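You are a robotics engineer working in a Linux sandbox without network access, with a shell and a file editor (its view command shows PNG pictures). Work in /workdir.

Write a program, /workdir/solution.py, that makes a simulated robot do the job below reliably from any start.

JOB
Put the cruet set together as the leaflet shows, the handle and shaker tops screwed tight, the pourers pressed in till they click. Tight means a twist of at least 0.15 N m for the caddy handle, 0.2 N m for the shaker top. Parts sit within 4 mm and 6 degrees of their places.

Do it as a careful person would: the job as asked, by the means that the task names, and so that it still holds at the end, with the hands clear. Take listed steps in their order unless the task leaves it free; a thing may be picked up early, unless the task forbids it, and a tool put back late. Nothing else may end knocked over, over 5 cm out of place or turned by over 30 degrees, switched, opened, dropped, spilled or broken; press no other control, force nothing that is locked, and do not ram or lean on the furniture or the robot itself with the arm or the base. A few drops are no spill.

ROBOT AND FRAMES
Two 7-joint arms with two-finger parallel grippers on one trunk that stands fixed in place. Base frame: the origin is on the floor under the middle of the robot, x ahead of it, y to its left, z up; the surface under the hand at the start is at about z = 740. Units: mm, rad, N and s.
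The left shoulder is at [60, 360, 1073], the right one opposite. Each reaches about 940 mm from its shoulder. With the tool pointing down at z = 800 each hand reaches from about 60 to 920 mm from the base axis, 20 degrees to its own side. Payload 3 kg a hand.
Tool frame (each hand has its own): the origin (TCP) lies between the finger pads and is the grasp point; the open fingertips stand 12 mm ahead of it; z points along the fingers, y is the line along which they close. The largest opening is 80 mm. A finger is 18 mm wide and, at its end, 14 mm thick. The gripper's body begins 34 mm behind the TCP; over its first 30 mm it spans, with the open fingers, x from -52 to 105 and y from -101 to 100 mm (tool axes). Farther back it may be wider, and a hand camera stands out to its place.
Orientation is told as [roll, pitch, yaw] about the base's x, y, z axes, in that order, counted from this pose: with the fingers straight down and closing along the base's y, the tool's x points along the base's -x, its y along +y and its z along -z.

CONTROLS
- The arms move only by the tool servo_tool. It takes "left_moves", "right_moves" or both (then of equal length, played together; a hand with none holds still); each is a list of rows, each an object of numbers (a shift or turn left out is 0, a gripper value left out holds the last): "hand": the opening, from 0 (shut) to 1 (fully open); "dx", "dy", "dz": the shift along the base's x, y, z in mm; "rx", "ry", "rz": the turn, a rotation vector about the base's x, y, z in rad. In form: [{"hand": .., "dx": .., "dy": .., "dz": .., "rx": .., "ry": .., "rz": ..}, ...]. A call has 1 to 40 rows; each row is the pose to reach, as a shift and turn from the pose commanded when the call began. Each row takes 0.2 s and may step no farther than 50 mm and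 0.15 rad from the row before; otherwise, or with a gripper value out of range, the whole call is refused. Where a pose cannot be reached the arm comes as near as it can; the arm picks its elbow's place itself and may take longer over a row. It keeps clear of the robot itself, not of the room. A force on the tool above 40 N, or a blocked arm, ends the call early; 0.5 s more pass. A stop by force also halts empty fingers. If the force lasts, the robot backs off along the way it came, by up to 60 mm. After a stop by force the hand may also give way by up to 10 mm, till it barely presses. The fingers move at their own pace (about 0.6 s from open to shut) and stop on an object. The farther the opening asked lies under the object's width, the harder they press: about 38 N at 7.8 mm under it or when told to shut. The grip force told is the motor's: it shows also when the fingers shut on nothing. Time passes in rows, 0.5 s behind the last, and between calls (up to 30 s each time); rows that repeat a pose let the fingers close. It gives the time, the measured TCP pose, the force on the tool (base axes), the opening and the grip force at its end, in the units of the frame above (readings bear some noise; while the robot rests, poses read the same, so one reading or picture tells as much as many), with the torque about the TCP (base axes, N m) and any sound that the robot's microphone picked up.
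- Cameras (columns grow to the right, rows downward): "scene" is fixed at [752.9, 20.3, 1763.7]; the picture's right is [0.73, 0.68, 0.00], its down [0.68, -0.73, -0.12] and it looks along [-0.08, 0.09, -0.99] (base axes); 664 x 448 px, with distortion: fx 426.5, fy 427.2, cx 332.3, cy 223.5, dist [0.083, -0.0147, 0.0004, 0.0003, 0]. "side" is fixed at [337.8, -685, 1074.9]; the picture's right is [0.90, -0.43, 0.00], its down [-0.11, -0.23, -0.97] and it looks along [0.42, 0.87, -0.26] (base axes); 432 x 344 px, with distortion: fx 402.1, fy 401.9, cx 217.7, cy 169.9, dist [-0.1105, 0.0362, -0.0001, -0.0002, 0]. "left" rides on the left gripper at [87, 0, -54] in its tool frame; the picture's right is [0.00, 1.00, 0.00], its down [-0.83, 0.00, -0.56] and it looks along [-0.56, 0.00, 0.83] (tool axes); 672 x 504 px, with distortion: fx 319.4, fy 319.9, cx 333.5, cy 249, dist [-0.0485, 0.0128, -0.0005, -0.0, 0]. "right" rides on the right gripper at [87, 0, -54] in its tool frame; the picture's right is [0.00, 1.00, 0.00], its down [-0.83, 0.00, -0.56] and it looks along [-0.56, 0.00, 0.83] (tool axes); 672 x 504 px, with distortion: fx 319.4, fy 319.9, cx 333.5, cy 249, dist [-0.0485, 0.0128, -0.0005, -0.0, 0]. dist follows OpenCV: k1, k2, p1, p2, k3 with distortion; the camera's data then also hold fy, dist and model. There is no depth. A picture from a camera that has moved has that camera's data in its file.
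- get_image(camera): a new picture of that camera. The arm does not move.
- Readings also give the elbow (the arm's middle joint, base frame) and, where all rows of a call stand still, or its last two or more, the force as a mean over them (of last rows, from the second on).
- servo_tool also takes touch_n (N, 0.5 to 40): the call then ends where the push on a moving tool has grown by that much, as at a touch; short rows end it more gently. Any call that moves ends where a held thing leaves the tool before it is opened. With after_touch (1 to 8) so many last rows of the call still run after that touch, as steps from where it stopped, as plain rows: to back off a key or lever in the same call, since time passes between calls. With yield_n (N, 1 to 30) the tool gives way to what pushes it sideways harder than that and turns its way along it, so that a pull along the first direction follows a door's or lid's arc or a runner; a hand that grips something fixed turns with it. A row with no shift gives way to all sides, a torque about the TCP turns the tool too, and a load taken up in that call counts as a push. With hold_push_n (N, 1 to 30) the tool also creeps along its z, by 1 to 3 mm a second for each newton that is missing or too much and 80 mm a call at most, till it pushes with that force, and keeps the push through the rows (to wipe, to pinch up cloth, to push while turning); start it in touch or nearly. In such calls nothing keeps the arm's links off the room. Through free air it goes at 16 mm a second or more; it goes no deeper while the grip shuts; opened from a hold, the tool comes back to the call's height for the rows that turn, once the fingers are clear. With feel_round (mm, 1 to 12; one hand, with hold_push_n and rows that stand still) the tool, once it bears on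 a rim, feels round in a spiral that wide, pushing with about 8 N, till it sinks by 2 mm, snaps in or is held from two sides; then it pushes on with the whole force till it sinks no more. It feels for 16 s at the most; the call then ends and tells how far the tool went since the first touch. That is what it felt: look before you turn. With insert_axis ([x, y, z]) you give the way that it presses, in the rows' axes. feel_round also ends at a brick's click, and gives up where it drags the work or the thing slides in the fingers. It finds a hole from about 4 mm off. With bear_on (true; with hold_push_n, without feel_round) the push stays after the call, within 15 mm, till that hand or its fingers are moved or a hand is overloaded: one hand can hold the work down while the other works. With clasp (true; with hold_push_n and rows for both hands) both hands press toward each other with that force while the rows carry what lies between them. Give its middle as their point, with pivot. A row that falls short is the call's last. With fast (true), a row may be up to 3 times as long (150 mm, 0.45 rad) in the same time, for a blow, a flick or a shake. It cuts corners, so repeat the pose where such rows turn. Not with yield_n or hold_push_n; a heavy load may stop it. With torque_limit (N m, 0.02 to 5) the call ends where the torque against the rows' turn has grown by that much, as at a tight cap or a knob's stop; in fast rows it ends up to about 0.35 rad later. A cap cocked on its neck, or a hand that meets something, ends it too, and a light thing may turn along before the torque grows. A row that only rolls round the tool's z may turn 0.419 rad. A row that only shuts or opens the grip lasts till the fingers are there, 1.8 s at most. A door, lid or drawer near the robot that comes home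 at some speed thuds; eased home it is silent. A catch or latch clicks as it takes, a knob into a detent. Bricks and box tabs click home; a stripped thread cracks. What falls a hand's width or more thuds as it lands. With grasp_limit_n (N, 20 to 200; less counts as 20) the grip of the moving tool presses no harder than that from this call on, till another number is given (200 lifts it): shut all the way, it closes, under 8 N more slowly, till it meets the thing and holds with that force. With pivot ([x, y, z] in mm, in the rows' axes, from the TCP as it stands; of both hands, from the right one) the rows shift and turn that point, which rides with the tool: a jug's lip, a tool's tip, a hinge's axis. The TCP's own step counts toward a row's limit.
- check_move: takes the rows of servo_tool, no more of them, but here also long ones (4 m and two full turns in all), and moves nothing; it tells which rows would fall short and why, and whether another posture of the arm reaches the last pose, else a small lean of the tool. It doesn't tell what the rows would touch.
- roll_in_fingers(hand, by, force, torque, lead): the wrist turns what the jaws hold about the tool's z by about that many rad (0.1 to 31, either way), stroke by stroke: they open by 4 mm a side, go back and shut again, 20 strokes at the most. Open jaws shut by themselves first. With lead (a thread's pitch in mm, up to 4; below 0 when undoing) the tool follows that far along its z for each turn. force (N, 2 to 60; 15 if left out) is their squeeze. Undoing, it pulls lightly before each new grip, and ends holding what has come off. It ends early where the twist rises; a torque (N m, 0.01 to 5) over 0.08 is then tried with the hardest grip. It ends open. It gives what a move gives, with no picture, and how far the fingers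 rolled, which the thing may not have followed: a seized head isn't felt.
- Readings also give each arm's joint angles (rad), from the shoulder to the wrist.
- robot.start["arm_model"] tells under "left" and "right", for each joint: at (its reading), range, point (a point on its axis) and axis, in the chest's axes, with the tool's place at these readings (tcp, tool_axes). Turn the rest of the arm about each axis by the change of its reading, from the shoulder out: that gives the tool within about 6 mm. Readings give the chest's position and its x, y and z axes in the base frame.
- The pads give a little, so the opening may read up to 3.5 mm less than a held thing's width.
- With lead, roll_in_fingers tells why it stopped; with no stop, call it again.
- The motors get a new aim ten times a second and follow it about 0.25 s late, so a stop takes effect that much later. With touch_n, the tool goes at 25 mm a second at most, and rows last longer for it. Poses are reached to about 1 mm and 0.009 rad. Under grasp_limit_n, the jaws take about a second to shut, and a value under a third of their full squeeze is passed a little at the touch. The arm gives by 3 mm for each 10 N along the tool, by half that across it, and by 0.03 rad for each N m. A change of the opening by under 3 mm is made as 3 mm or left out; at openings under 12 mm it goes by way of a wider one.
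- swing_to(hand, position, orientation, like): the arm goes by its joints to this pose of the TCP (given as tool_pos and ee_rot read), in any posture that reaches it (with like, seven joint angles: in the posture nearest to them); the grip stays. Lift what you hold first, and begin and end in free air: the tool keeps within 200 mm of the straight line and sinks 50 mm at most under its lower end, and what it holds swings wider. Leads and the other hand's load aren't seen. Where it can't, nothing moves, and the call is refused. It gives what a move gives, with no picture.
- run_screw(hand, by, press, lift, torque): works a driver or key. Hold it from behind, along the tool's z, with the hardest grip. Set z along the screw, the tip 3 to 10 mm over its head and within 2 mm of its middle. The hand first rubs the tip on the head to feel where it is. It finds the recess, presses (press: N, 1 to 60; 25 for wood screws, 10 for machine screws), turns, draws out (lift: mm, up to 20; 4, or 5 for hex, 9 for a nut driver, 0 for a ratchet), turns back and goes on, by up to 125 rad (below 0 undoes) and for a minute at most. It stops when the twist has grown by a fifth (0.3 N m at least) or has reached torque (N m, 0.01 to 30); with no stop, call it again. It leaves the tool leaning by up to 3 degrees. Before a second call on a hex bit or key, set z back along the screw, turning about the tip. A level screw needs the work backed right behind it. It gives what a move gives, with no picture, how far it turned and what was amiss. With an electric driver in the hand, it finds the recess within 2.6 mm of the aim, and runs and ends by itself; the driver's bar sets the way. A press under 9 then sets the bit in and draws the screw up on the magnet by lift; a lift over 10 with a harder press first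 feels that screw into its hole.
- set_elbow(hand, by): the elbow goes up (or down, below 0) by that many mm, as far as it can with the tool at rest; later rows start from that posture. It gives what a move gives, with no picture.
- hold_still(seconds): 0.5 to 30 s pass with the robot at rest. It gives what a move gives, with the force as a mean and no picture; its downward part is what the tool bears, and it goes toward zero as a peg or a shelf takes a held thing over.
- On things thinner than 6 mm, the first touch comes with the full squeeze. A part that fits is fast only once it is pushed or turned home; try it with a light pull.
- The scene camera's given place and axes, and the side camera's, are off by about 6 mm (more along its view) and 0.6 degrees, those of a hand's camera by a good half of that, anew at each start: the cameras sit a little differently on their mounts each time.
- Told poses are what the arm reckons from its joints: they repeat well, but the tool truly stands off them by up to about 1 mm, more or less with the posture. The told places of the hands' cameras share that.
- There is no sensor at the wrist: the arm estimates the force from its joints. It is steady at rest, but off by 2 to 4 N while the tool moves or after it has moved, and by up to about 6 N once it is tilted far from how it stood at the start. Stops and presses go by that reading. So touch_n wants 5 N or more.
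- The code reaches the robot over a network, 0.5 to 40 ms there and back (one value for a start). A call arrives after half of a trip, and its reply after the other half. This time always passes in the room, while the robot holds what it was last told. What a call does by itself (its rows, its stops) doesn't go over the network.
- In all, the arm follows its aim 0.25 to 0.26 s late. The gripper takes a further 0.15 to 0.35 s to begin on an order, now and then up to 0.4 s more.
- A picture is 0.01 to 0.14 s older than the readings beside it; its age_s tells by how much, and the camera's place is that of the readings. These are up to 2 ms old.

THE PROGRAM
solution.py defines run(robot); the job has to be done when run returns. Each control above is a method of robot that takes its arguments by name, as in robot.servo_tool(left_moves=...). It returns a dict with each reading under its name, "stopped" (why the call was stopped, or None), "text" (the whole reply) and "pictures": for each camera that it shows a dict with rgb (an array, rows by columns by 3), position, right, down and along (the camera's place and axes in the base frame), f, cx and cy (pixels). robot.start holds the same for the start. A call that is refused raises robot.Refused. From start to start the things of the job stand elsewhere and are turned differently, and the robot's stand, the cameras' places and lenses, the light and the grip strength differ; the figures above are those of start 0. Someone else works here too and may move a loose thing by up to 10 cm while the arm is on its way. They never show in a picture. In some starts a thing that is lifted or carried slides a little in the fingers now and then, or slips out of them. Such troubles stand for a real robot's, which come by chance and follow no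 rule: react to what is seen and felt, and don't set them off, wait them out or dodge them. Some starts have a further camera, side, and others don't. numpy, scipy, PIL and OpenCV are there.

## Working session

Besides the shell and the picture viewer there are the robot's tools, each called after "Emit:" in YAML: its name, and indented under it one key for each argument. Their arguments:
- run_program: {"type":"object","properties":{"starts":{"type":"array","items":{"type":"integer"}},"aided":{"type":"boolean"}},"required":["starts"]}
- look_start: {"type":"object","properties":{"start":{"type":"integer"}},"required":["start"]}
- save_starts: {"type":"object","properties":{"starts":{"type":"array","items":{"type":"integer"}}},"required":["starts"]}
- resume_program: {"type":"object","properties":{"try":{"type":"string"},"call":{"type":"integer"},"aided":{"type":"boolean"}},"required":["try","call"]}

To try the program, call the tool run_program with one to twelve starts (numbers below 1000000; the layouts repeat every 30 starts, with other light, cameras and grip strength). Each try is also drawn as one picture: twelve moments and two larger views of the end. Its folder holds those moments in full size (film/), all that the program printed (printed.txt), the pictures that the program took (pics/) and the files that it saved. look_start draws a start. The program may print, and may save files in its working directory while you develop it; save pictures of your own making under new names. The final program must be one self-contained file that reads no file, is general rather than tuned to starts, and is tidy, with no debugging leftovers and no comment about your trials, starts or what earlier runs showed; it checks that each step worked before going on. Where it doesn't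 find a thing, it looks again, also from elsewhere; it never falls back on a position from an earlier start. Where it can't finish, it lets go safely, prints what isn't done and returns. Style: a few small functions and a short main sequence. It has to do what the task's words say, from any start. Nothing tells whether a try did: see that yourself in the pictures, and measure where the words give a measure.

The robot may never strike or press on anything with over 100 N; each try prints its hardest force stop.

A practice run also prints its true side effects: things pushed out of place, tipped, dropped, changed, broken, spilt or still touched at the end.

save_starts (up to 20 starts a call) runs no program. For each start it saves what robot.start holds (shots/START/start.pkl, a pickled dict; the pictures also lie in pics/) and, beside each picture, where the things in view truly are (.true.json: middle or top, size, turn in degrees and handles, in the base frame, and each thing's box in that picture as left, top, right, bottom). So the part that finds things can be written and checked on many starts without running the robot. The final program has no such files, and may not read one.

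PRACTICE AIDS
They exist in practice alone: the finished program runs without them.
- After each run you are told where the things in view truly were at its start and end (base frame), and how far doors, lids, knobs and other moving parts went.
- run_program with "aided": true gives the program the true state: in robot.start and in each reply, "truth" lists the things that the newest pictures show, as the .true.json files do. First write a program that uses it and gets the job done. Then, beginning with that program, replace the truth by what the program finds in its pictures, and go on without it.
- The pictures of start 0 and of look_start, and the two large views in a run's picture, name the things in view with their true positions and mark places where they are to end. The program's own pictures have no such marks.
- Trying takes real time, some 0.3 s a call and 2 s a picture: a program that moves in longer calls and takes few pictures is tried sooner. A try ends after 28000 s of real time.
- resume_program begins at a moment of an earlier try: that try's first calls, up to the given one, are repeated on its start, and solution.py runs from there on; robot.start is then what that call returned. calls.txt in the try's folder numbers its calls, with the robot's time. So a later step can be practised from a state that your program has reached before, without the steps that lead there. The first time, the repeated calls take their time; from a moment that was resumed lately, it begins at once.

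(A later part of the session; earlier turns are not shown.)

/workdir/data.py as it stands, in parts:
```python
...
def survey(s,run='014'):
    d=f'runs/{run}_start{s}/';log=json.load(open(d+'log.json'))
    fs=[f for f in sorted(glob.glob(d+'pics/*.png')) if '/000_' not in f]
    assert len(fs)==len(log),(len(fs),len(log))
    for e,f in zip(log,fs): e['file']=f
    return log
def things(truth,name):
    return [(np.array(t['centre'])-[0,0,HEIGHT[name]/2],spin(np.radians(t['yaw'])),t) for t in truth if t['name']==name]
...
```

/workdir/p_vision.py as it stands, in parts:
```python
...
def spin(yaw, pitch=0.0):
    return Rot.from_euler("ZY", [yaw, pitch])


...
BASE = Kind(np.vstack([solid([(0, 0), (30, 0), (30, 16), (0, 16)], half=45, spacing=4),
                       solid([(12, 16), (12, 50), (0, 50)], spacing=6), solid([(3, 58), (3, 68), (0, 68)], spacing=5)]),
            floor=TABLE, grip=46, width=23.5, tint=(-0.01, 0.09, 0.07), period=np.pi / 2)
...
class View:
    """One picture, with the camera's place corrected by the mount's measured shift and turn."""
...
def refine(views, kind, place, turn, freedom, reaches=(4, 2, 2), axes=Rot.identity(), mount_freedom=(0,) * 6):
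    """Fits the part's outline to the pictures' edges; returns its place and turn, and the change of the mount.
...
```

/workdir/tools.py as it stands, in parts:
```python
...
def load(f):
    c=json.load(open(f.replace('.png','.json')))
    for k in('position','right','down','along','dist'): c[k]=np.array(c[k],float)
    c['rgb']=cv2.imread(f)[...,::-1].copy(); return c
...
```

```bash
cd /workdir && head -c 9000 runs/015_start0/printed.txt; wc -l p_*.py
```

```text
   search [(0.86, 659.0, 105.0, 740.0), (0.85, 659.0, 105.0, 740.0), (0.85, 659.0, 105.0, 740.0), (0.67, 660.0, 104.0, 740.0)]
 calibrate right [659.17 101.24 740.  ] [0.87 0.89 0.88] [ 0.47 -0.24  4.22 -0.15  0.19 -0.04]
   search [(0.87, 658.0, 95.0, 740.0), (0.87, 658.0, 95.0, 740.0), (0.87, 658.0, 95.0, 740.0), (0.66, 656.0, 96.0, 740.0)]
 calibrate left [659.6   99.26 740.  ] [0.87 0.87 0.88] [ 1.08 -0.48  3.26 -0.05 -0.43 -0.28]
   search [(0.95, 661.0, 375.0, 755.0), (0.95, 661.0, 375.0, 755.0), (0.95, 661.0, 375.0, 755.0), (0.95, 661.0, 375.0, 755.0)]
 locate gallery plate 0.95 (array([661.3 , 374.63, 754.81]),)
   search [(0.55, 781.0, 281.0, 744.0), (0.4, 777.0, 280.0, 739.0), (0.21, 586.0, 409.0, 746.0), (0.21, 572.0, 99.0, 745.0)]
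 locate handle 0.55 (array([780.73, 280.65, 744.45]),)
   search [(0.47, 772.0, 358.0, 748.0), (0.42, 764.0, 432.0, 747.0), (0.21, 686.0, 413.0, 748.0), (0.19, 612.0, 404.0, 746.0)]
 locate pourer of the oil bottle 0.47 (array([772.36, 357.55, 747.52]),)
   search [(0.42, 764.0, 432.0, 747.0), (0.21, 686.0, 413.0, 748.0), (0.19, 612.0, 404.0, 746.0), (0.19, 762.0, 291.0, 748.0)]
 locate pourer of the vinegar bottle 0.42 (array([763.61, 431.88, 747.22]),)
   search [(0.84, 628.0, -234.0, 744.0), (0.84, 628.0, -234.0, 745.0), (0.83, 632.0, -134.0, 745.0), (0.83, 632.0, -134.0, 745.0)]
 locate top of the first jar 0.84 (array([ 627.99, -234.06,  744.5 ]),)
   search [(0.83, 632.0, -134.0, 745.0), (0.83, 632.0, -134.0, 745.0), (0.39, 764.0, -390.0, 744.0), (0.39, 621.0, 29.0, 745.0)]
 locate top of the second jar 0.83 (array([ 632.1 , -133.89,  744.55]),)
   search [(0.56, 779.0, -140.0, 744.0), (0.51, 774.0, -139.0, 745.0), (0.47, 776.0, -143.0, 744.0), (0.2, 725.0, -175.0, 744.0)]
 locate oil bottle 0.56 (array([ 779.29, -139.81,  744.06]),)
   search [(0.62, 776.0, -241.0, 743.0), (0.61, 776.0, -240.0, 743.0), (0.6, 773.0, -239.0, 745.0), (0.6, 773.0, -242.0, 746.0)]
 locate vinegar bottle 0.62 (array([ 775.95, -240.66,  743.03]),)
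   search [(0.58, 700.0, -237.0, 744.0), (0.57, 702.0, -138.0, 746.0), (0.34, 607.0, -211.0, 745.0), (0.34, 603.0, -212.0, 747.0)]
 locate first jar 0.58 (array([ 699.68, -237.23,  744.3 ]),)
   search [(0.57, 702.0, -138.0, 746.0), (0.34, 607.0, -211.0, 745.0), (0.34, 603.0, -212.0, 747.0), (0.3, 610.0, -147.0, 744.0)]
 locate second jar 0.57 (array([ 701.83, -137.7 ,  745.74]),)
   search [(0.87, 660.0, 99.0, 740.0), (0.87, 660.0, 99.0, 740.0), (0.87, 660.0, 99.0, 740.0), (0.48, 660.0, 100.0, 740.0)]
 locate base 0.87 (array([660.06,  99.31, 740.04]),)
   measure base 0.89 [660.01  99.76 739.77] [-0.05  0.46 -0.27] [0.   0.   0.05]
   measure base 0.88 [660.24  99.95 739.81] [0.24 0.18 0.04] [0. 0. 0.]
   measure base 0.72 [660.29  99.96 740.09] [0.05 0.02 0.28] [ 0.  0. -0.]
 grasp base 69.9 [659.5  99.9 785.7   0.   -0.    0. ] 23.5 37.9
 carry base 813.6143973541248 [487.33 107.43 813.61   0.    -0.     0.51]
 carry base 813.8 [447.33 107.43 813.8    0.    -0.     0.51]
   measure base 0.72 [447.42 106.7  768.07] [-0.04 -1.34 -0.21] [-0.09 -0.01 -0.14]
   align [ 0.83 -0.37  2.87]
   align [-1.05 -0.25  3.06]
   align [-0.11  0.41  3.27]
   align [ 0.85 -0.09  2.57]
   stop 81.1 [448.   108.6  785.7    0.    -0.01   0.51] [ 0.   0.2 -3.8] stopped in row 4 (left hand): the force on the tool changed by as much as was asked; the commanded pose now lies on the row's line, as far along as the tool got []
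 set_down base 81.1 True [ 0.95  0.01 -0.13]
   search [(0.9, 449.0, 106.0, 740.0), (0.9, 449.0, 106.0, 740.0), (0.49, 444.0, 107.0, 740.0), (0.46, 446.0, 109.0, 740.0)]
 calibrate left [447.31 106.32 739.87] [0.89 0.87 0.92 0.91] [-0.47 -0.84  2.32 -0.15 -0.59 -0.41]
   search [(0.88, 447.0, 108.0, 740.0), (0.87, 447.0, 108.0, 740.0), (0.61, 448.0, 108.0, 740.0), (0.39, 449.0, 108.0, 740.0)]
 calibrate right [447.22 107.95 739.87] [0.88 0.9  0.91 0.89] [ 0.01 -0.92  4.1  -0.12  0.17 -0.08]
===== gallery plate 105.2
   search [(0.9, 448.0, 106.0, 739.0), (0.9, 448.0, 106.0, 739.0), (0.9, 448.0, 106.0, 739.0), (0.4, 448.0, 106.0, 739.0)]
 inspect left 0.9 [447.72 105.84 739.33] -45.25151818418337
   search [(0.94, 660.0, 374.0, 754.0), (0.7, 660.0, 374.0, 754.0), (0.68, 660.0, 374.0, 755.0), (0.68, 657.0, 376.0, 754.0)]
 locate gallery plate 0.94 (array([660.46, 374.  , 754.  ]),)
   measure gallery plate 0.94 [660.42 374.62 754.96] [-0.03  0.62  0.96] [ 0.    0.   -0.28]
   measure gallery plate 0.77 [660.76 374.44 755.87] [ 0.34 -0.18  0.91] [0.   0.   0.03]
   measure gallery plate 0.63 [660.91 374.31 756.13] [ 0.15 -0.13  0.26] [0.   0.   0.01]
 grasp gallery plate 155.6 [661.6  374.5  761.4   -0.     0.    -0.67] 65.1 37.9
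 carry gallery plate 780.1861035035951 [572.52 263.04 780.19  -0.     0.    -0.  ]
 carry gallery plate 780.160167821729 [448.15 106.41 819.59  -0.     0.    -0.  ]
   measure gallery plate 0.59 [449.26 104.46 813.95] [ 1.79 -1.67 -0.28] [0.07 0.13 0.1 ]
   align [ 0.16  0.38 11.24]
   align [-0.18 -0.38 10.91]
   align [ 0.07 -0.18 10.53]
   stop 174.7 [447.2  107.7  796.2   -0.    -0.01   0.  ] [1.3 0.1 0.4] stopped in row 8 (left hand): the force on the tool changed by as much as was asked; the commanded pose now lies on the row's line, as far along as the tool got []
 set_down gallery plate 174.7 True [ 0.88 -0.38  1.33]
   search [(0.38, 449.0, 100.0, 741.0), (0.37, 445.0, 110.0, 739.0), (0.37, 449.0, 105.0, 740.0), (0.28, 446.0, 101.0, 740.0)]
   search [(0.37, 445.0, 110.0, 739.0), (0.37, 449.0, 105.0, 740.0), (0.37, 445.0, 117.0, 742.0), (0.28, 446.0, 101.0, 740.0)]
Trouble: the caddy is not to be seen
   search [(0.33, 447.0, 113.0, 740.0), (0.32, 446.0, 113.0, 739.0), (0.31, 447.0, 113.0, 740.0), (0.23, 446.0, 113.0, 739.0)]
   search [(0.33, 447.0, 113.0, 740.0), (0.33, 444.0, 116.0, 742.0), (0.32, 446.0, 113.0, 739.0), (0.29, 446.0, 101.0, 739.0)]
Trouble: the caddy is not to be seen
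   search [(0.39, 449.0, 100.0, 742.0), (0.38, 445.0, 110.0, 739.0), (0.35, 444.0, 111.0, 740.0), (0.25, 449.0, 101.0, 739.0)]
   search [(0.38, 445.0, 110.0, 739.0), (0.35, 445.0, 117.0, 742.0), (0.35, 444.0, 111.0, 740.0), (0.28, 447.0, 101.0, 740.0)]
Trouble: the caddy is not to be seen
   search [(0.39, 449.0, 100.0, 742.0), (0.35, 445.0, 109.0, 738.0), (0.34, 446.0, 110.0, 740.0), (0.23, 443.0, 111.0, 740.0)]
   search [(0.35, 445.0, 117.0, 742.0), (0.34, 446.0, 110.0, 740.0), (0.33, 446.0, 101.0, 740.0), (0.23, 443.0, 111.0, 740.0)]
Trouble: the caddy is not to be seen
Stopped: the caddy is not to be seen
Not done: handle, first jar, second jar, top of the first jar, top of the second jar, oil bottle, vinegar bottle, pourer of the oil bottle, pourer of the vinegar bottle
  172 p_arm.py
  386 p_job.py
  259 p_vision.py
  817 total
```

```bash
cd /workdir && ls -l --time-style=full-iso runs/015_start0/pics | awk '{print $7,$9}' | grep png | sed -n '1,200p' | cut -c1-8,19- | tr '\n' ' '; ls -ld --time-style=full-iso runs/*/printed.txt runs/*/solution.py | awk '{print $6,$7,$9}'; ls runs/015_start0/pics/*.png | wc -l; cat runs/015_start0/calls.txt | tr '\n' ';'
```

```text
00:00:00 000_left.png 00:00:00 000_right.png 00:00:00 000_scene.png 00:00:00 000_side.png 00:00:00 003_right.png 00:00:00 006_right.png 00:00:00 008_right.png 00:00:00 012_left.png 00:00:00 015_left.png 00:00:00 017_left.png 00:00:00 020_left.png 00:00:00 022_left.png 00:00:00 025_left.png 00:00:00 027_left.png 00:00:00 031_right.png 00:00:00 033_right.png 00:00:00 036_right.png 00:00:00 038_right.png 00:00:00 042_left.png 00:00:00 045_left.png 00:00:00 049_left.png 00:00:00 052_left.png 00:00:00 054_left.png 00:00:00 059_left.png 00:00:00 071_left.png 00:00:00 074_left.png 00:00:00 076_left.png 00:00:00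 080_left.png 00:00:00 084_right.png 00:00:00 086_right.png 00:00:00 089_right.png 00:00:00 093_right.png 00:00:00 097_left.png 00:00:00 099_left.png 00:00:00 101_left.png 00:00:00 104_left.png 00:00:00 108_left.png 00:00:00 111_left.png 00:00:00 113_left.png 00:00:00 118_left.png 00:00:00 127_left.png 00:00:00 129_left.png 00:00:00 133_left.png 00:00:00 136_left.png 00:00:00 140_left.png 00:00:00 142_left.png 00:00:00 147_left.png 00:00:00 149_left.png 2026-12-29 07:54:28.850097669 runs/003_start3/printed.txt
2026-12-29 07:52:46.067071344 runs/003_start3/solution.py
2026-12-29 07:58:53.539194734 runs/004_start0/printed.txt
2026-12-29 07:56:34.899738305 runs/004_start0/solution.py
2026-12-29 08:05:02.318069220 runs/005_start0/printed.txt
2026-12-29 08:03:05.451205454 runs/005_start0/solution.py
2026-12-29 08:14:37.722174421 runs/006_start0/printed.txt
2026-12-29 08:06:17.548952106 runs/006_start0/solution.py
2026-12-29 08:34:57.389988606 runs/007_start0/printed.txt
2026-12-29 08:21:22.431809311 runs/007_start0/solution.py
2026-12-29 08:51:02.145945280 runs/008_start0/printed.txt
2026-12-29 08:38:26.026555351 runs/008_start0/solution.py
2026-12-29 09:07:01.797902183 runs/009_start0/printed.txt
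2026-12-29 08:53:45.014295608 runs/009_start0/solution.py
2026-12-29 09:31:23.154662698 runs/010_start0/printed.txt
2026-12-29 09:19:40.974753045 runs/010_start0/solution.py
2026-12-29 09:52:54.165778577 runs/011_start0/printed.txt
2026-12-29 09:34:36.306700388 runs/011_start0/solution.py
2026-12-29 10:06:26.577742092 runs/012_start0/printed.txt
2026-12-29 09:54:40.144668156 runs/012_start0/solution.py
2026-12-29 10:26:43.421687445 runs/013_start0/printed.txt
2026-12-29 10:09:30.212326277 runs/013_start0/solution.py
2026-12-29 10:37:13.165659164 runs/014_start1/printed.txt
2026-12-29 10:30:28.670801093 runs/014_start1/solution.py
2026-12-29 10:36:38.825660706 runs/014_start11/printed.txt
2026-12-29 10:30:29.138966886 runs/014_start11/solution.py
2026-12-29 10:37:15.679810486 runs/014_start14/printed.txt
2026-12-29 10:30:45.145208702 runs/014_start14/solution.py
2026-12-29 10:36:49.294565437 runs/014_start2/printed.txt
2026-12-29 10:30:29.526416633 runs/014_start2/solution.py
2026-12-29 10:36:51.597660133 runs/014_start3/printed.txt
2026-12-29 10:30:45.671996999 runs/014_start3/solution.py
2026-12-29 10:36:25.113661322 runs/014_start4/printed.txt
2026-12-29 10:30:28.837680969 runs/014_start4/solution.py
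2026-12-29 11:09:07.161573209 runs/015_start0/printed.txt
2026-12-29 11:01:57.021751407 runs/015_start0/solution.py
48
1 2.0 s servo_tool;2 4.0 s servo_tool;3 4.0 s get_image;4 7.2 s servo_tool;5 7.2 s get_image;6 10.2 s servo_tool;7 10.2 s get_image;8 13.3 s servo_tool;9 15.4 s servo_tool;10 15.4 s get_image;11 18.4 s servo_tool;12 18.4 s get_image;13 21.4 s servo_tool;14 21.4 s get_image;15 24.2 s servo_tool;16 24.2 s get_image;17 26.4 s servo_tool;18 26.4 s get_image;19 32.3 s servo_tool;20 32.3 s get_image;21 34.5 s servo_tool;22 34.5 s get_image;23 37.4 s servo_tool;24 39.6 s servo_tool;25 39.6 s get_image;26 41.8 s servo_tool;27 41.8 s get_image;28 45.8 s servo_tool;29 45.8 s get_image;30 48.0 s servo_tool;31 48.0 s get_image;32 51.0 s servo_tool;33 53.9 s servo_tool;34 53.9 s get_image;35 56.1 s servo_tool;36 56.1 s get_image;37 58.1 s servo_tool;38 59.3 s servo_tool;39 60.2 s servo_tool;40 60.2 s get_image;41 65.4 s servo_tool;42 65.4 s get_image;43 68.2 s servo_tool;44 68.2 s get_image;45 69.9 s servo_tool;46 72.8 s servo_tool;47 75.2 s servo_tool;48 75.2 s get_image;49 77.0 s servo_tool;50 77.9 s servo_tool;51 78.8 s servo_tool;52 79.8 s servo_tool;53 81.1 s servo_tool;54 82.3 s servo_tool;55 83.8 s servo_tool;56 86.5 s servo_tool;57 87.6 s servo_tool;58 87.6 s get_image;59 89.6 s servo_tool;60 89.6 s get_image;61 94.0 s servo_tool;62 94.0 s get_image;63 100.0 s servo_tool;64 101.5 s servo_tool;65 101.5 s get_image;66 105.2 s servo_tool;67 108.7 s servo_tool;68 108.7 s get_image;69 110.8 s servo_tool;70 110.8 s get_image;71 115.2 s servo_tool;72 115.2 s get_image;73 121.2 s servo_tool;74 122.7 s servo_tool;75 122.7 s get_image;76 128.3 s servo_tool;77 131.0 s servo_tool;78 131.0 s get_image;79 134.4 s servo_tool;80 134.4 s get_image;81 137.3 s servo_tool;82 137.3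 s get_image;83 139.6 s servo_tool;84 139.6 s get_image;85 143.2 s servo_tool;86 143.9 s servo_tool;87 144.8 s servo_tool;88 144.9 s get_image;89 151.8 s servo_tool;90 151.8 s get_image;91 153.8 s servo_tool;92 153.8 s get_image;93 155.6 s servo_tool;94 158.2 s servo_tool;95 169.5 s servo_tool;96 169.5 s get_image;97 170.9 s servo_tool;98 171.8 s servo_tool;99 172.7 s servo_tool;100 174.7 s servo_tool;101 175.9 s servo_tool;102 177.4 s servo_tool;103 179.7 s servo_tool;104 179.7 s get_image;105 183.1 s servo_tool;106 183.1 s get_image;107 184.9 s servo_tool;108 185.6 s servo_tool;109 188.9 s servo_tool;110 188.9 s get_image;111 192.3 s servo_tool;112 192.3 s get_image;113 194.4 s servo_tool;114 195.1 s servo_tool;115 198.4 s servo_tool;116 198.4 s get_image;117 201.8 s servo_tool;118 201.8 s get_image;119 203.8 s servo_tool;120 204.5 s servo_tool;121 207.8 s servo_tool;122 207.8 s get_image;123 211.2 s servo_tool;124 211.2 s get_image;125 213.3 s servo_tool;126 214.1 s servo_tool;127 216.6 s servo_tool;
```

```bash
cd /workdir && cat > t9.py <<'EOF'
from data import *
import p_vision;p_vision.log=lambda *a:None
def analyse(fs,p0,yaw0):
    vs=[View(load(f)) for f in fs]
    q,r,m=refine(vs,BASE,p0,spin(yaw0),(10,10,0,0,0,.1),(16,12,8,4,2,2,2),mount_freedom=(5,5,5,.01,.01,.01))
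    print('fixed tilt',q-p0,m*[1,1,1,57,57,57])
    for fr in((10,10,0,0,0,.1),(10,10,0,.01,.01,.1)):
        q,r,m=refine(vs,BASE,p0,spin(yaw0),fr,(16,12,8,4,2,2,2),mount_freedom=(5,5,5,.01,.01,.01))
        print(' ',q-p0,np.degrees((r*spin(-yaw0)).as_rotvec()),m*[1,1,1,57,57,57])
        for v in vs:
            a,b,_=refine([View(v.data,m)],BASE,q,r,(5,5,5,.03,.03,.03),(2,2,2))
            print('      ',a-q,np.degrees((b*r.inv()).as_rotvec()))
for s in(1,3,11,14):
    log=survey(s)
    for arm in('left','right'):
        es=[e for e in log if e['tag']=='calib' and e['arm']==arm];p,r,t=things(es[0]['truth'],'caddy base')[0]
        print(s,arm);analyse([e['file'] for e in es],p,r.as_rotvec()[2])
EOF
python3 t9.py | grep -v fixed
```

```text
1 left
  [1.23 0.45 0.  ] [0.  0.  0.4] [-1.9   1.37 -0.21 -0.03 -0.03 -0.05]
       [-0.    0.01 -0.07] [-0.01  0.01  0.  ]
       [ 0.05 -0.09 -0.38] [-0.13  0.12 -0.02]
       [0.   0.01 0.15] [-0.07 -0.07  0.01]
       [-0.07 -0.01 -0.21] [-0.17  0.01  0.01]
  [1.23 0.45 0.  ] [-0.08 -0.03  0.4 ] [-1.86  1.32 -0.23 -0.02 -0.01 -0.05]
       [-0.01 -0.   -0.07] [ 0.05  0.03 -0.  ]
       [ 0.04 -0.12 -0.4 ] [-0.09  0.16 -0.01]
       [-0.01  0.04  0.16] [-0.   -0.05 -0.01]
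       [-0.06  0.01 -0.2 ] [-0.1   0.05  0.02]
1 right
  [-0.25 -0.64  0.  ] [0.   0.   0.47] [-2.03  1.01  3.29  0.34  0.02 -0.08]
       [ 0.06 -0.02 -0.04] [-0.07 -0.06  0.01]
       [-0.03 -0.08 -0.47] [ 0.17  0.12 -0.04]
       [ 0.05  0.03 -0.07] [ 0.02 -0.01  0.04]
       [0.05 0.03 0.1 ] [-0.03  0.23 -0.02]
  [-0.25 -0.63  0.  ] [-0.01 -0.01  0.47] [-2.02  1.02  3.29  0.33  0.02 -0.07]
       [ 0.06 -0.04 -0.02] [-0.08 -0.04 -0.01]
       [-0.03 -0.1  -0.49] [ 0.14  0.11 -0.04]
       [ 0.05  0.03 -0.06] [0.02 0.   0.04]
       [0.05 0.01 0.12] [-0.    0.19 -0.03]
3 left
  [ 0.09 -1.45  0.  ] [ 0.    0.   -0.34] [ 0.35  0.69 -2.47 -0.07 -0.32 -0.27]
       [-0.07 -0.04 -0.06] [ 0.05  0.06 -0.01]
       [ 0.07 -0.19 -0.29] [-0.11 -0.18 -0.  ]
       [0.05 0.   0.14] [-0.   -0.08 -0.01]
       [-0.02  0.09 -0.3 ] [-0.05 -0.06  0.05]
  [ 0.1  -1.46  0.  ] [ 0.01 -0.11 -0.33] [ 0.32  0.59 -2.45 -0.04 -0.33 -0.27]
       [-0.05 -0.01 -0.1 ] [ 0.07  0.15 -0.01]
       [ 0.11 -0.21 -0.31] [-0.16 -0.09  0.01]
       [0.03 0.01 0.12] [-0.04 -0.   -0.01]
       [-0.07  0.05 -0.33] [-0.08  0.05  0.03]
3 right
  [-0.51  1.26  0.  ] [ 0.    0.   -0.35] [ 0.56  0.22 -3.96  0.06  0.09  0.09]
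       [ 0.09 -0.06 -0.06] [ 0.2  -0.09  0.02]
       [ 0.09 -0.12 -0.53] [ 0.09 -0.08  0.05]
       [-0.07 -0.04  0.01] [ 0.09 -0.02  0.04]
       [-0.01  0.08 -0.08] [ 0.05  0.01 -0.02]
  [-0.51  1.22  0.  ] [ 0.17 -0.07 -0.36] [ 0.46  0.05 -4.04  0.11  0.07  0.06]
       [ 0.05 -0.02  0.  ] [ 0.02 -0.08 -0.  ]
       [ 0.11 -0.01 -0.51] [-0.   -0.02  0.03]
       [-0.08 -0.07  0.05] [-0.01  0.02  0.02]
       [ 0.01  0.11 -0.01] [-0.11  0.14 -0.03]
11 left
  [-0.42  0.66  0.  ] [ 0.   0.  -0.8] [ 2.83 -2.17  2.33  0.05  0.02  0.1 ]
       [-0.03 -0.03 -0.14] [-0.11 -0.1  -0.02]
       [ 0.09  0.01 -0.22] [-0.16 -0.05 -0.01]
       [ 0.03 -0.02  0.15] [-0.13 -0.05 -0.01]
       [-0.09 -0.03 -0.18] [ 0. -0.  0.]
  [-0.42  0.65  0.  ] [-0.09 -0.08 -0.8 ] [ 2.8  -2.22  2.32  0.07  0.01  0.09]
       [-0.03 -0.03 -0.14] [-0.   -0.04 -0.04]
       [ 0.11 -0.01 -0.27] [-0.13 -0.   -0.01]
       [ 0.01 -0.01  0.14] [-0.05 -0.01 -0.02]
       [-0.08 -0.01 -0.16] [0.08 0.06 0.  ]
11 right
  [1.19 0.28 0.  ] [ 0.    0.   -0.23] [ 1.2  -2.62 -8.65  0.39  0.09  0.07]
       [ 0.04 -0.09 -0.3 ] [-0.07 -0.12  0.03]
       [ 0.04 -0.   -0.34] [ 0.17 -0.19  0.01]
       [-0.01  0.05  0.24] [ 0.19 -0.08  0.01]
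       [-0.01  0.08 -0.25] [ 0.11  0.17 -0.  ]
  [1.2  0.31 0.  ] [ 0.15 -0.06 -0.23] [ 1.12 -2.72 -8.6   0.41  0.07  0.06]
       [ 0.02 -0.14 -0.37] [-0.23 -0.1   0.03]
       [ 0.07  0.03 -0.44] [ 0.1  -0.09  0.01]
       [-0.02  0.02  0.19] [ 0.04 -0.03  0.  ]
       [-0.02  0.07 -0.29] [-0.05  0.24  0.01]
14 left
  [ 0.51 -1.67  0.  ] [ 0.    0.   -0.24] [-0.85 -1.32  3.77  0.11  0.13  0.09]
       [ 0.11  0.02 -0.22] [ 0.02 -0.06  0.02]
       [-0.05  0.07 -0.72] [-0.14  0.04  0.  ]
       [ 0.07 -0.04  0.05] [-0.17 -0.08  0.02]
       [-0.02 -0.01  0.04] [-0.12  0.05 -0.01]
  [ 0.52 -1.66  0.  ] [-0.12 -0.03 -0.23] [-0.88 -1.39  3.77  0.12  0.12  0.08]
       [ 0.08 -0.02 -0.22] [ 0.16 -0.06 -0.01]
       [-0.02  0.04 -0.72] [-0.03  0.04 -0.02]
       [ 0.04 -0.04  0.04] [-0.06 -0.08  0.01]
       [-0.03 -0.02  0.04] [-0.01  0.07 -0.02]
14 right
  [-1.14 -0.24  0.  ] [ 0.    0.   -0.33] [-0.49  0.74 -8.13  0.24 -0.03 -0.03]
       [-0.02  0.02 -0.11] [-0.   -0.18 -0.01]
       [ 0.1  -0.08 -0.29] [0.25 0.01 0.04]
       [0.15 0.12 0.08] [ 0.21 -0.11  0.01]
       [-0.1  -0.01 -0.14] [0.08 0.03 0.02]
  [-1.14 -0.23  0.  ] [ 0.08 -0.08 -0.33] [-0.5   0.69 -8.11  0.25 -0.04 -0.03]
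       [-0.02  0.02 -0.13] [-0.09 -0.1  -0.02]
       [ 0.09 -0.08 -0.29] [0.16 0.09 0.04]
       [0.13 0.1  0.05] [ 0.13 -0.03 -0.  ]
       [-0.08 -0.03 -0.17] [-0.04  0.17  0.01]
```

```bash
cd /workdir && ls && cat build.sh && cat p_vision.py
```

```text
build.sh
data.py
devlib.py
e1.py
e10.py
e2.py
e3.py
e4.py
e5.py
e6.py
e7.py
e8.py
e9.py
fitdim.py
mk.sh
mont.py
mounts.pkl
old_vision.py
p_arm.py
p_job.py
p_vision.py
pics
runs
shots
solution.py
start0
t1.py
t2.py
t3.py
t4.py
t5.py
t6.py
t7.py
t8.py
t9.py
t_list.py
tools.py
v
#!/bin/bash
cd /workdir
if [ "$1" = dev ]; then shift; cat p_vision.py p_arm.py p_job.py "$@" > solution.py; else cat p_vision.py p_arm.py p_job.py | grep -v '# dev$' > solution.py; fi
python3 -c "import solution" && wc -l solution.py
"""Assembles the cruet set: base, gallery plate, handle, jars, shaker tops, bottles, pourers.

Lengths are in mm and angles in rad. A part's place is the middle of its foot. A hand's pose is
[x, y, z, roll, pitch, yaw]; with all angles at zero the fingers point down and the camera is at the back.
"""
from dataclasses import dataclass

import cv2
import numpy as np
from scipy.spatial.distance import cdist
from scipy.spatial.transform import Rotation as Rot

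UP = np.array([0.0, 0.0, 1.0])
TABLE = 740.0
np.set_printoptions(precision=2, suppress=True, linewidth=200, legacy="1.25")  # dev
log = print  # dev


def heading(angle):
    return np.array([np.cos(angle), np.sin(angle), 0.0])


def azimuth(vector):
    return np.arctan2(vector[1], vector[0])


def span(vector):
    return np.hypot(vector[0], vector[1])


def wrap(angle, period=2 * np.pi):
    return (angle + period / 2) % period - period / 2


def spin(yaw, pitch=0.0):
    return Rot.from_euler("ZY", [yaw, pitch])


# ---------------------------------------------------------------- shapes

def solid(profile, half=0.0, at=(0.0, 0.0), spacing=3.0):
    """Edge points of a (radius, height) profile swept round an axis, or round a square of that half width.

    A row holds the place, the edge's direction, the normals of its two faces, and 1 for a crease.
    """
    profile = np.array(profile, float)
    steps = np.diff(profile, axis=0)
    faces = steps[:, ::-1] * [1, -1] / np.hypot(*steps.T)[:, None]
    centre, rows = np.array([*at, 0.0]), []

    def normal(face, angle):
        return face[0] * heading(angle) + face[1] * UP

    for (r, z), below, above in zip(profile[1:-1], faces, faces[1:]):
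        count = max(3, round(r * np.pi / 2 / spacing))
        for side in np.arange(4) * np.pi / 2:
            out, along = heading(side), heading(side + np.pi / 2)
            rim = [(half * out + s * along, side) for s in np.arange(spacing / 2 - half, half, spacing)]
            rim += [(half * (out + along), side + (k + 0.5) / count * np.pi / 2) for k in range(count)]
            rows += [[*(centre + p + r * heading(a) + z * UP), *heading(a + np.pi / 2),
                      *normal(below, a), *normal(above, a), below @ above < 0.86] for p, a in rim]
    for start, step, face in zip(profile, steps, faces):
        count = round(abs(step[1]) / spacing) if face[0] > 0 and not half else 0
        for r, z in (start + step * (k + 0.5) / count for k in range(count)):
            rows += [[*(centre + r * heading(a) + z * UP), *normal(step / np.hypot(*step), a),
                      *normal(face, a - np.pi / 24), *normal(face, a + np.pi / 24), 0]
                     for a in np.arange(24) * np.pi / 12]
    return np.array(rows)


def bore(radius, height, at):
    return solid([(radius + 5, height), (radius, height), (radius, 0), (radius + 5, 0)], at=at, spacing=4)


@dataclass(eq=False)
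class Kind:
    """What is known of one sort of part."""
    edges: np.ndarray
    floor: float                # height of its foot as it is laid out
    grip: float                 # height over the foot at which it is taken
    width: float                # the opening when it is held there
    entry: float = 0.0          # how far its foot sinks from the rim of its seat to where it rests
    proud: float = 0.0          # how far it sinks from there as it is fastened
    waist: float = 0.0          # where along it it is taken when it lies
    tint: tuple = (-1, 1, -1)   # least and most red over green, least green over blue
    period: float = 0.0         # the turn after which it looks the same; 0 if it is round
    profile: np.ndarray = None

    @property
    def height(self):
        return self.edges[:, 2].max()


def turned(profile, mouth, **facts):
    top = profile[-1][1]
    edges = solid([(0, 0), *profile, (mouth, top)] + [(mouth, top - 1)] * (mouth > 0))
    return Kind(edges, profile=np.array(profile, float), **facts)


BASE = Kind(np.vstack([solid([(0, 0), (30, 0), (30, 16), (0, 16)], half=45, spacing=4),
                       solid([(12, 16), (12, 50), (0, 50)], spacing=6), solid([(3, 58), (3, 68), (0, 68)], spacing=5)]),
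            floor=TABLE, grip=46, width=23.5, tint=(-0.01, 0.09, 0.07), period=np.pi / 2)
PLATE = Kind(np.vstack([solid([(0, 0), (28.7, 0), (28.7, 7.4), (0, 7.4)], half=43.3, spacing=4),
                        bore(24.2, 7, (-39, 39)), bore(24.2, 7, (39, -39)), bore(20, 7, (39, 39)), bore(20, 7, (-39, -39))]),
             floor=755, grip=5, width=65, entry=8, tint=(0.06, 1, 0.06), period=np.pi)
HANDLE = turned([(10.5, 0), (10.5, 13), (6, 20), (6, 95), (14.5, 99), (14.5, 113), (10, 118)], 0,
                floor=745, grip=106.5, width=28.8, entry=4, proud=6, waist=106, tint=(0, 1, 0.05))
JAR = turned([(16, 0), (19, 3), (19, 74.5), (15, 78.5), (15, 90)], 13, floor=745, grip=75, width=37.3, entry=42, waist=60)
TOP = turned([(19, 0), (19, 14.8), (16.1, 18)], 1.4, floor=745, grip=15, width=37, entry=7, proud=4, waist=9)
OIL, VINEGAR = (turned([(21, 0), (23, 2), (23, 85), (18.5, 94), (11.5, 105.5), (11.5, 122)], 8,
                       floor=745, grip=118, width=22.5, entry=42, waist=78, tint=tint)
                for tint in ((-1, -0.05, 0.1), (0, 1, 0.08)))
POURER = turned([(6.5, 0), (8, 14), (11.5, 14), (11.5, 23), (9, 25), (4.5, 25), (2.5, 56)], 1.6,
                floor=747, grip=28, width=21.6, entry=12.6, proud=1.4, waist=19)


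# ---------------------------------------------------------------- seeing

class View:
    """One picture, with the camera's place corrected by the mount's measured shift and turn."""

    def __init__(self, data, mount=np.zeros(6)):
        self.data, self.mount = data, np.array(mount, float)
        self.axes = np.array([data["right"], data["down"], data["along"]], float)
        self.eye = data["position"] + self.mount[:3] @ self.axes
        self.rgb = cv2.GaussianBlur(data["rgb"].astype(np.float32), (0, 0), 0.7)
        self.rgb *= 100 / np.median(self.rgb.max(axis=2))
        gx, gy = (cv2.Sobel(self.rgb, cv2.CV_32F, *d, scale=1 / 8) for d in ((1, 0), (0, 1)))
        xx, yy, xy = (cv2.GaussianBlur(g.sum(2), (0, 0), 0.9) for g in (gx * gx, gy * gy, gx * gy))
        strength = xx + yy + 3 * np.median(xx + yy) + 1.5
        self.grain = np.dstack([xx - yy, 2 * xy]) / strength[..., None]

    def project(self, points, mount=None):
        mount = self.mount if mount is None else mount
        axes = Rot.from_rotvec(mount[3:]).as_matrix() @ self.axes
        q = (points - (self.data["position"] + mount[:3] @ self.axes)) @ axes.T
        depth = np.maximum(q[..., 2], 1.0)
        x, y = np.clip(q[..., 0] / depth, -2, 2), np.clip(q[..., 1] / depth, -2, 2)
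        k1, k2, p1, p2, k3 = self.data.get("dist", np.zeros(5))
        r = x * x + y * y
        scale = 1 + r * (k1 + r * (k2 + r * k3))
        u = x * scale + 2 * p1 * x * y + p2 * (r + 2 * x * x)
        v = y * scale + 2 * p2 * x * y + p1 * (r + 2 * y * y)
        return np.stack([self.data["f"] * u + self.data["cx"],
                         self.data.get("fy", self.data["f"]) * v + self.data["cy"]], -1)

    def outline(self, kind, place, turn):
        """The part's edge points that the camera sees, with their unit normals in the picture."""
        eye = turn.inv().apply(self.eye - place)
        first, second = (((eye - kind.edges[:, :3]) * kind.edges[:, k:k + 3]).sum(1) > 0 for k in (6, 9))
        seen = kind.edges[(first != second) | (first & (kind.edges[:, 12] > 0))]
        if kind.profile is not None:
            rays = seen[:, :3] + np.geomspace(0.01, 0.4, 16)[:, None, None] * (eye - seen[:, :3])
            girth = np.interp(rays[..., 2], kind.profile[:, 1], kind.profile[:, 0], 0, 0)
            seen = seen[(np.hypot(rays[..., 0], rays[..., 1]) > girth - 0.7).all(0)]
        points = place + turn.apply(seen[:, :3])
        along = self.project(points + 0.1 * turn.apply(seen[:, 3:6])) - self.project(points)
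        return seen[:, :3], along[:, ::-1] * [1, -1] / (np.hypot(*along.T)[:, None] + 1e-12)


def sample(image, pixels):
    return cv2.remap(image, pixels.astype(np.float32), None, cv2.INTER_LINEAR, borderMode=cv2.BORDER_CONSTANT)


def agreement(view, kind, places, turn, grain=None, most=1000):
    """How well the picture's edges run along the part's outline, at each of some neighbouring places."""
    points, normals = view.outline(kind, places.mean(0), turn)
    some = np.linspace(0, len(points) - 1, min(most, len(points))).astype(int)
    found = sample(view.grain if grain is None else grain, view.project(places[:, None] + turn.apply(points[some])))
    nx, ny = normals[some].T
    return (found[..., 0] * (nx * nx - ny * ny) + found[..., 1] * 2 * nx * ny).mean(1)


def match(views, kind, place, turn):
    return np.mean([agreement(view, kind, place[None], turn)[0] for view in views])


def nearest_edges(view, pixels, normals, reach):
    """For each point the distance along its normal to the best edge within reach, and that edge's weight."""
    steps = np.arange(-reach - 1, reach + 1.01, 0.5)
    colours = sample(view.rgb, pixels[:, None] + steps[None, :, None] * normals[:, None])
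    slope = np.linalg.norm(colours[:, 2:] - colours[:, :-2], axis=2)
    peak = (slope[:, 1:-1] >= slope[:, :-2]) & (slope[:, 1:-1] > slope[:, 2:])
    merit = peak * slope[:, 1:-1] * np.exp(-(steps[2:-2] / reach) ** 2)
    rows, best = np.arange(len(pixels)), merit.argmax(1)
    left, mid, right = (slope[rows, best + k] for k in range(3))
    offset = steps[best + 2] + 0.25 * (right - left) / np.maximum(2 * mid - left - right, 1e-6)
    inside = (colours.sum(2) > 0).all(1) & (merit.max(1) > 0)
    return np.where(inside, offset, 0), inside * mid ** 2 / (mid ** 2 + 30)


def refine(views, kind, place, turn, freedom, reaches=(4, 2, 2), axes=Rot.identity(), mount_freedom=(0,) * 6):
    """Fits the part's outline to the pictures' edges; returns its place and turn, and the change of the mount.

    A freedom tells how far each shift along the axes, and each turn about them, may well be off.
    """
    scale = np.array([*freedom, *mount_freedom], float)
    free = np.eye(12)[scale > 0] * scale
    x = np.zeros(len(free))

    def state(x):
        change = x @ free
        return place + axes.apply(change[:3]), Rot.from_rotvec(axes.apply(change[3:6])) * turn, change[6:]

    def pixels(view, points, x):
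        p, r, mount = state(x)
        return view.project(p + r.apply(points), view.mount + mount)

    for reach in reaches:
        slopes, gaps, weights = [], [], []
        for view in views:
            points, normals = view.outline(kind, *state(x)[:2])
            now = pixels(view, points, x)
            gap, weight = nearest_edges(view, now, normals, reach)
            slopes.append(np.array([((pixels(view, points, x + d) - now) * normals).sum(1) / 1e-3
                                    for d in 1e-3 * np.eye(len(x))]).T)
            gaps.append(gap)
            weights.append(weight)
        slopes, gaps, weights = np.vstack(slopes), np.hstack(gaps), np.hstack(weights)
        step = np.zeros(len(x))
        for spread in np.geomspace(reach, max(0.4, reach / 5), 8):
            w = weights / (1 + ((gaps - slopes @ step) / spread) ** 2) ** 2
            step = np.linalg.solve(slopes.T @ (w[:, None] * slopes) + np.eye(len(x)), slopes.T @ (w * gaps) - x)
        x = x + step
    return state(x)


def tinted(view, kind, places, turn):
    """Whether the picture has the part's colour where the part would be, at each place."""
    probes = ([28 * heading(a) + 10 * UP for a in np.arange(4) * np.pi / 2] if kind.period
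              else np.outer([0.4, 0.6, 0.7, 0.9], kind.height * UP))
    colour = np.median(sample(view.rgb, view.project(places[:, None] + turn.apply(probes))), axis=1)
    red, green, blue = colour.T / np.maximum(colour.sum(1), 1)
    return (kind.tint[0] < red - green) & (red - green < kind.tint[1]) & (green - blue > kind.tint[2]) & (green > 0)


def search(views, kind, centre, radius, turns, taken=(), step=3.0):
    """The best match (agreement, place, turn) of a part whose foot is level with the centre, off the taken places."""
    grains = [cv2.GaussianBlur(v.grain, (0, 0), 0.4 * step * v.data["f"] / np.linalg.norm(v.eye - centre)) for v in views]
    side = np.arange(-7.5, 8) * step
    tile = np.array([(x, y, 0) for x in side for y in side])
    ticks = np.arange(-np.ceil(radius / 16 / step), np.ceil(radius / 16 / step) + 1) * 16 * step
    rough = []
    for middles in (centre + tile + (x, y, 0) for x in ticks for y in ticks):
        free = span((middles - centre).T) <= radius
        for place in taken:
            free &= span((middles - place).T) > 22
        for turn in turns if free.any() else ():
            places = middles[free] - turn.apply(kind.height / 2 * UP) * [1, 1, 0]
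            places = places[np.any([tinted(view, kind, places, turn) for view in views], axis=0)]
            if len(places):
                scores = sum(agreement(view, kind, places, turn, grain, most=90) for view, grain in zip(views, grains))
                rough.append((scores.max(), places[scores.argmax()], turn))
    found = [(0.0, centre, turns[0])]
    for _, place, turn in sorted(rough, key=lambda m: -m[0])[:8]:
        place, turn, _ = refine(views, kind, place, turn, (3, 3, 2 * (len(views) > 1), 0, 0, 0.1))
        found.append((match(views, kind, place, turn), place, turn))
    log("   search", [(round(m[0], 2), *m[1].round()) for m in sorted(found, key=lambda m: -m[0])[:4]])  # dev
    return max(found, key=lambda m: m[0])
```

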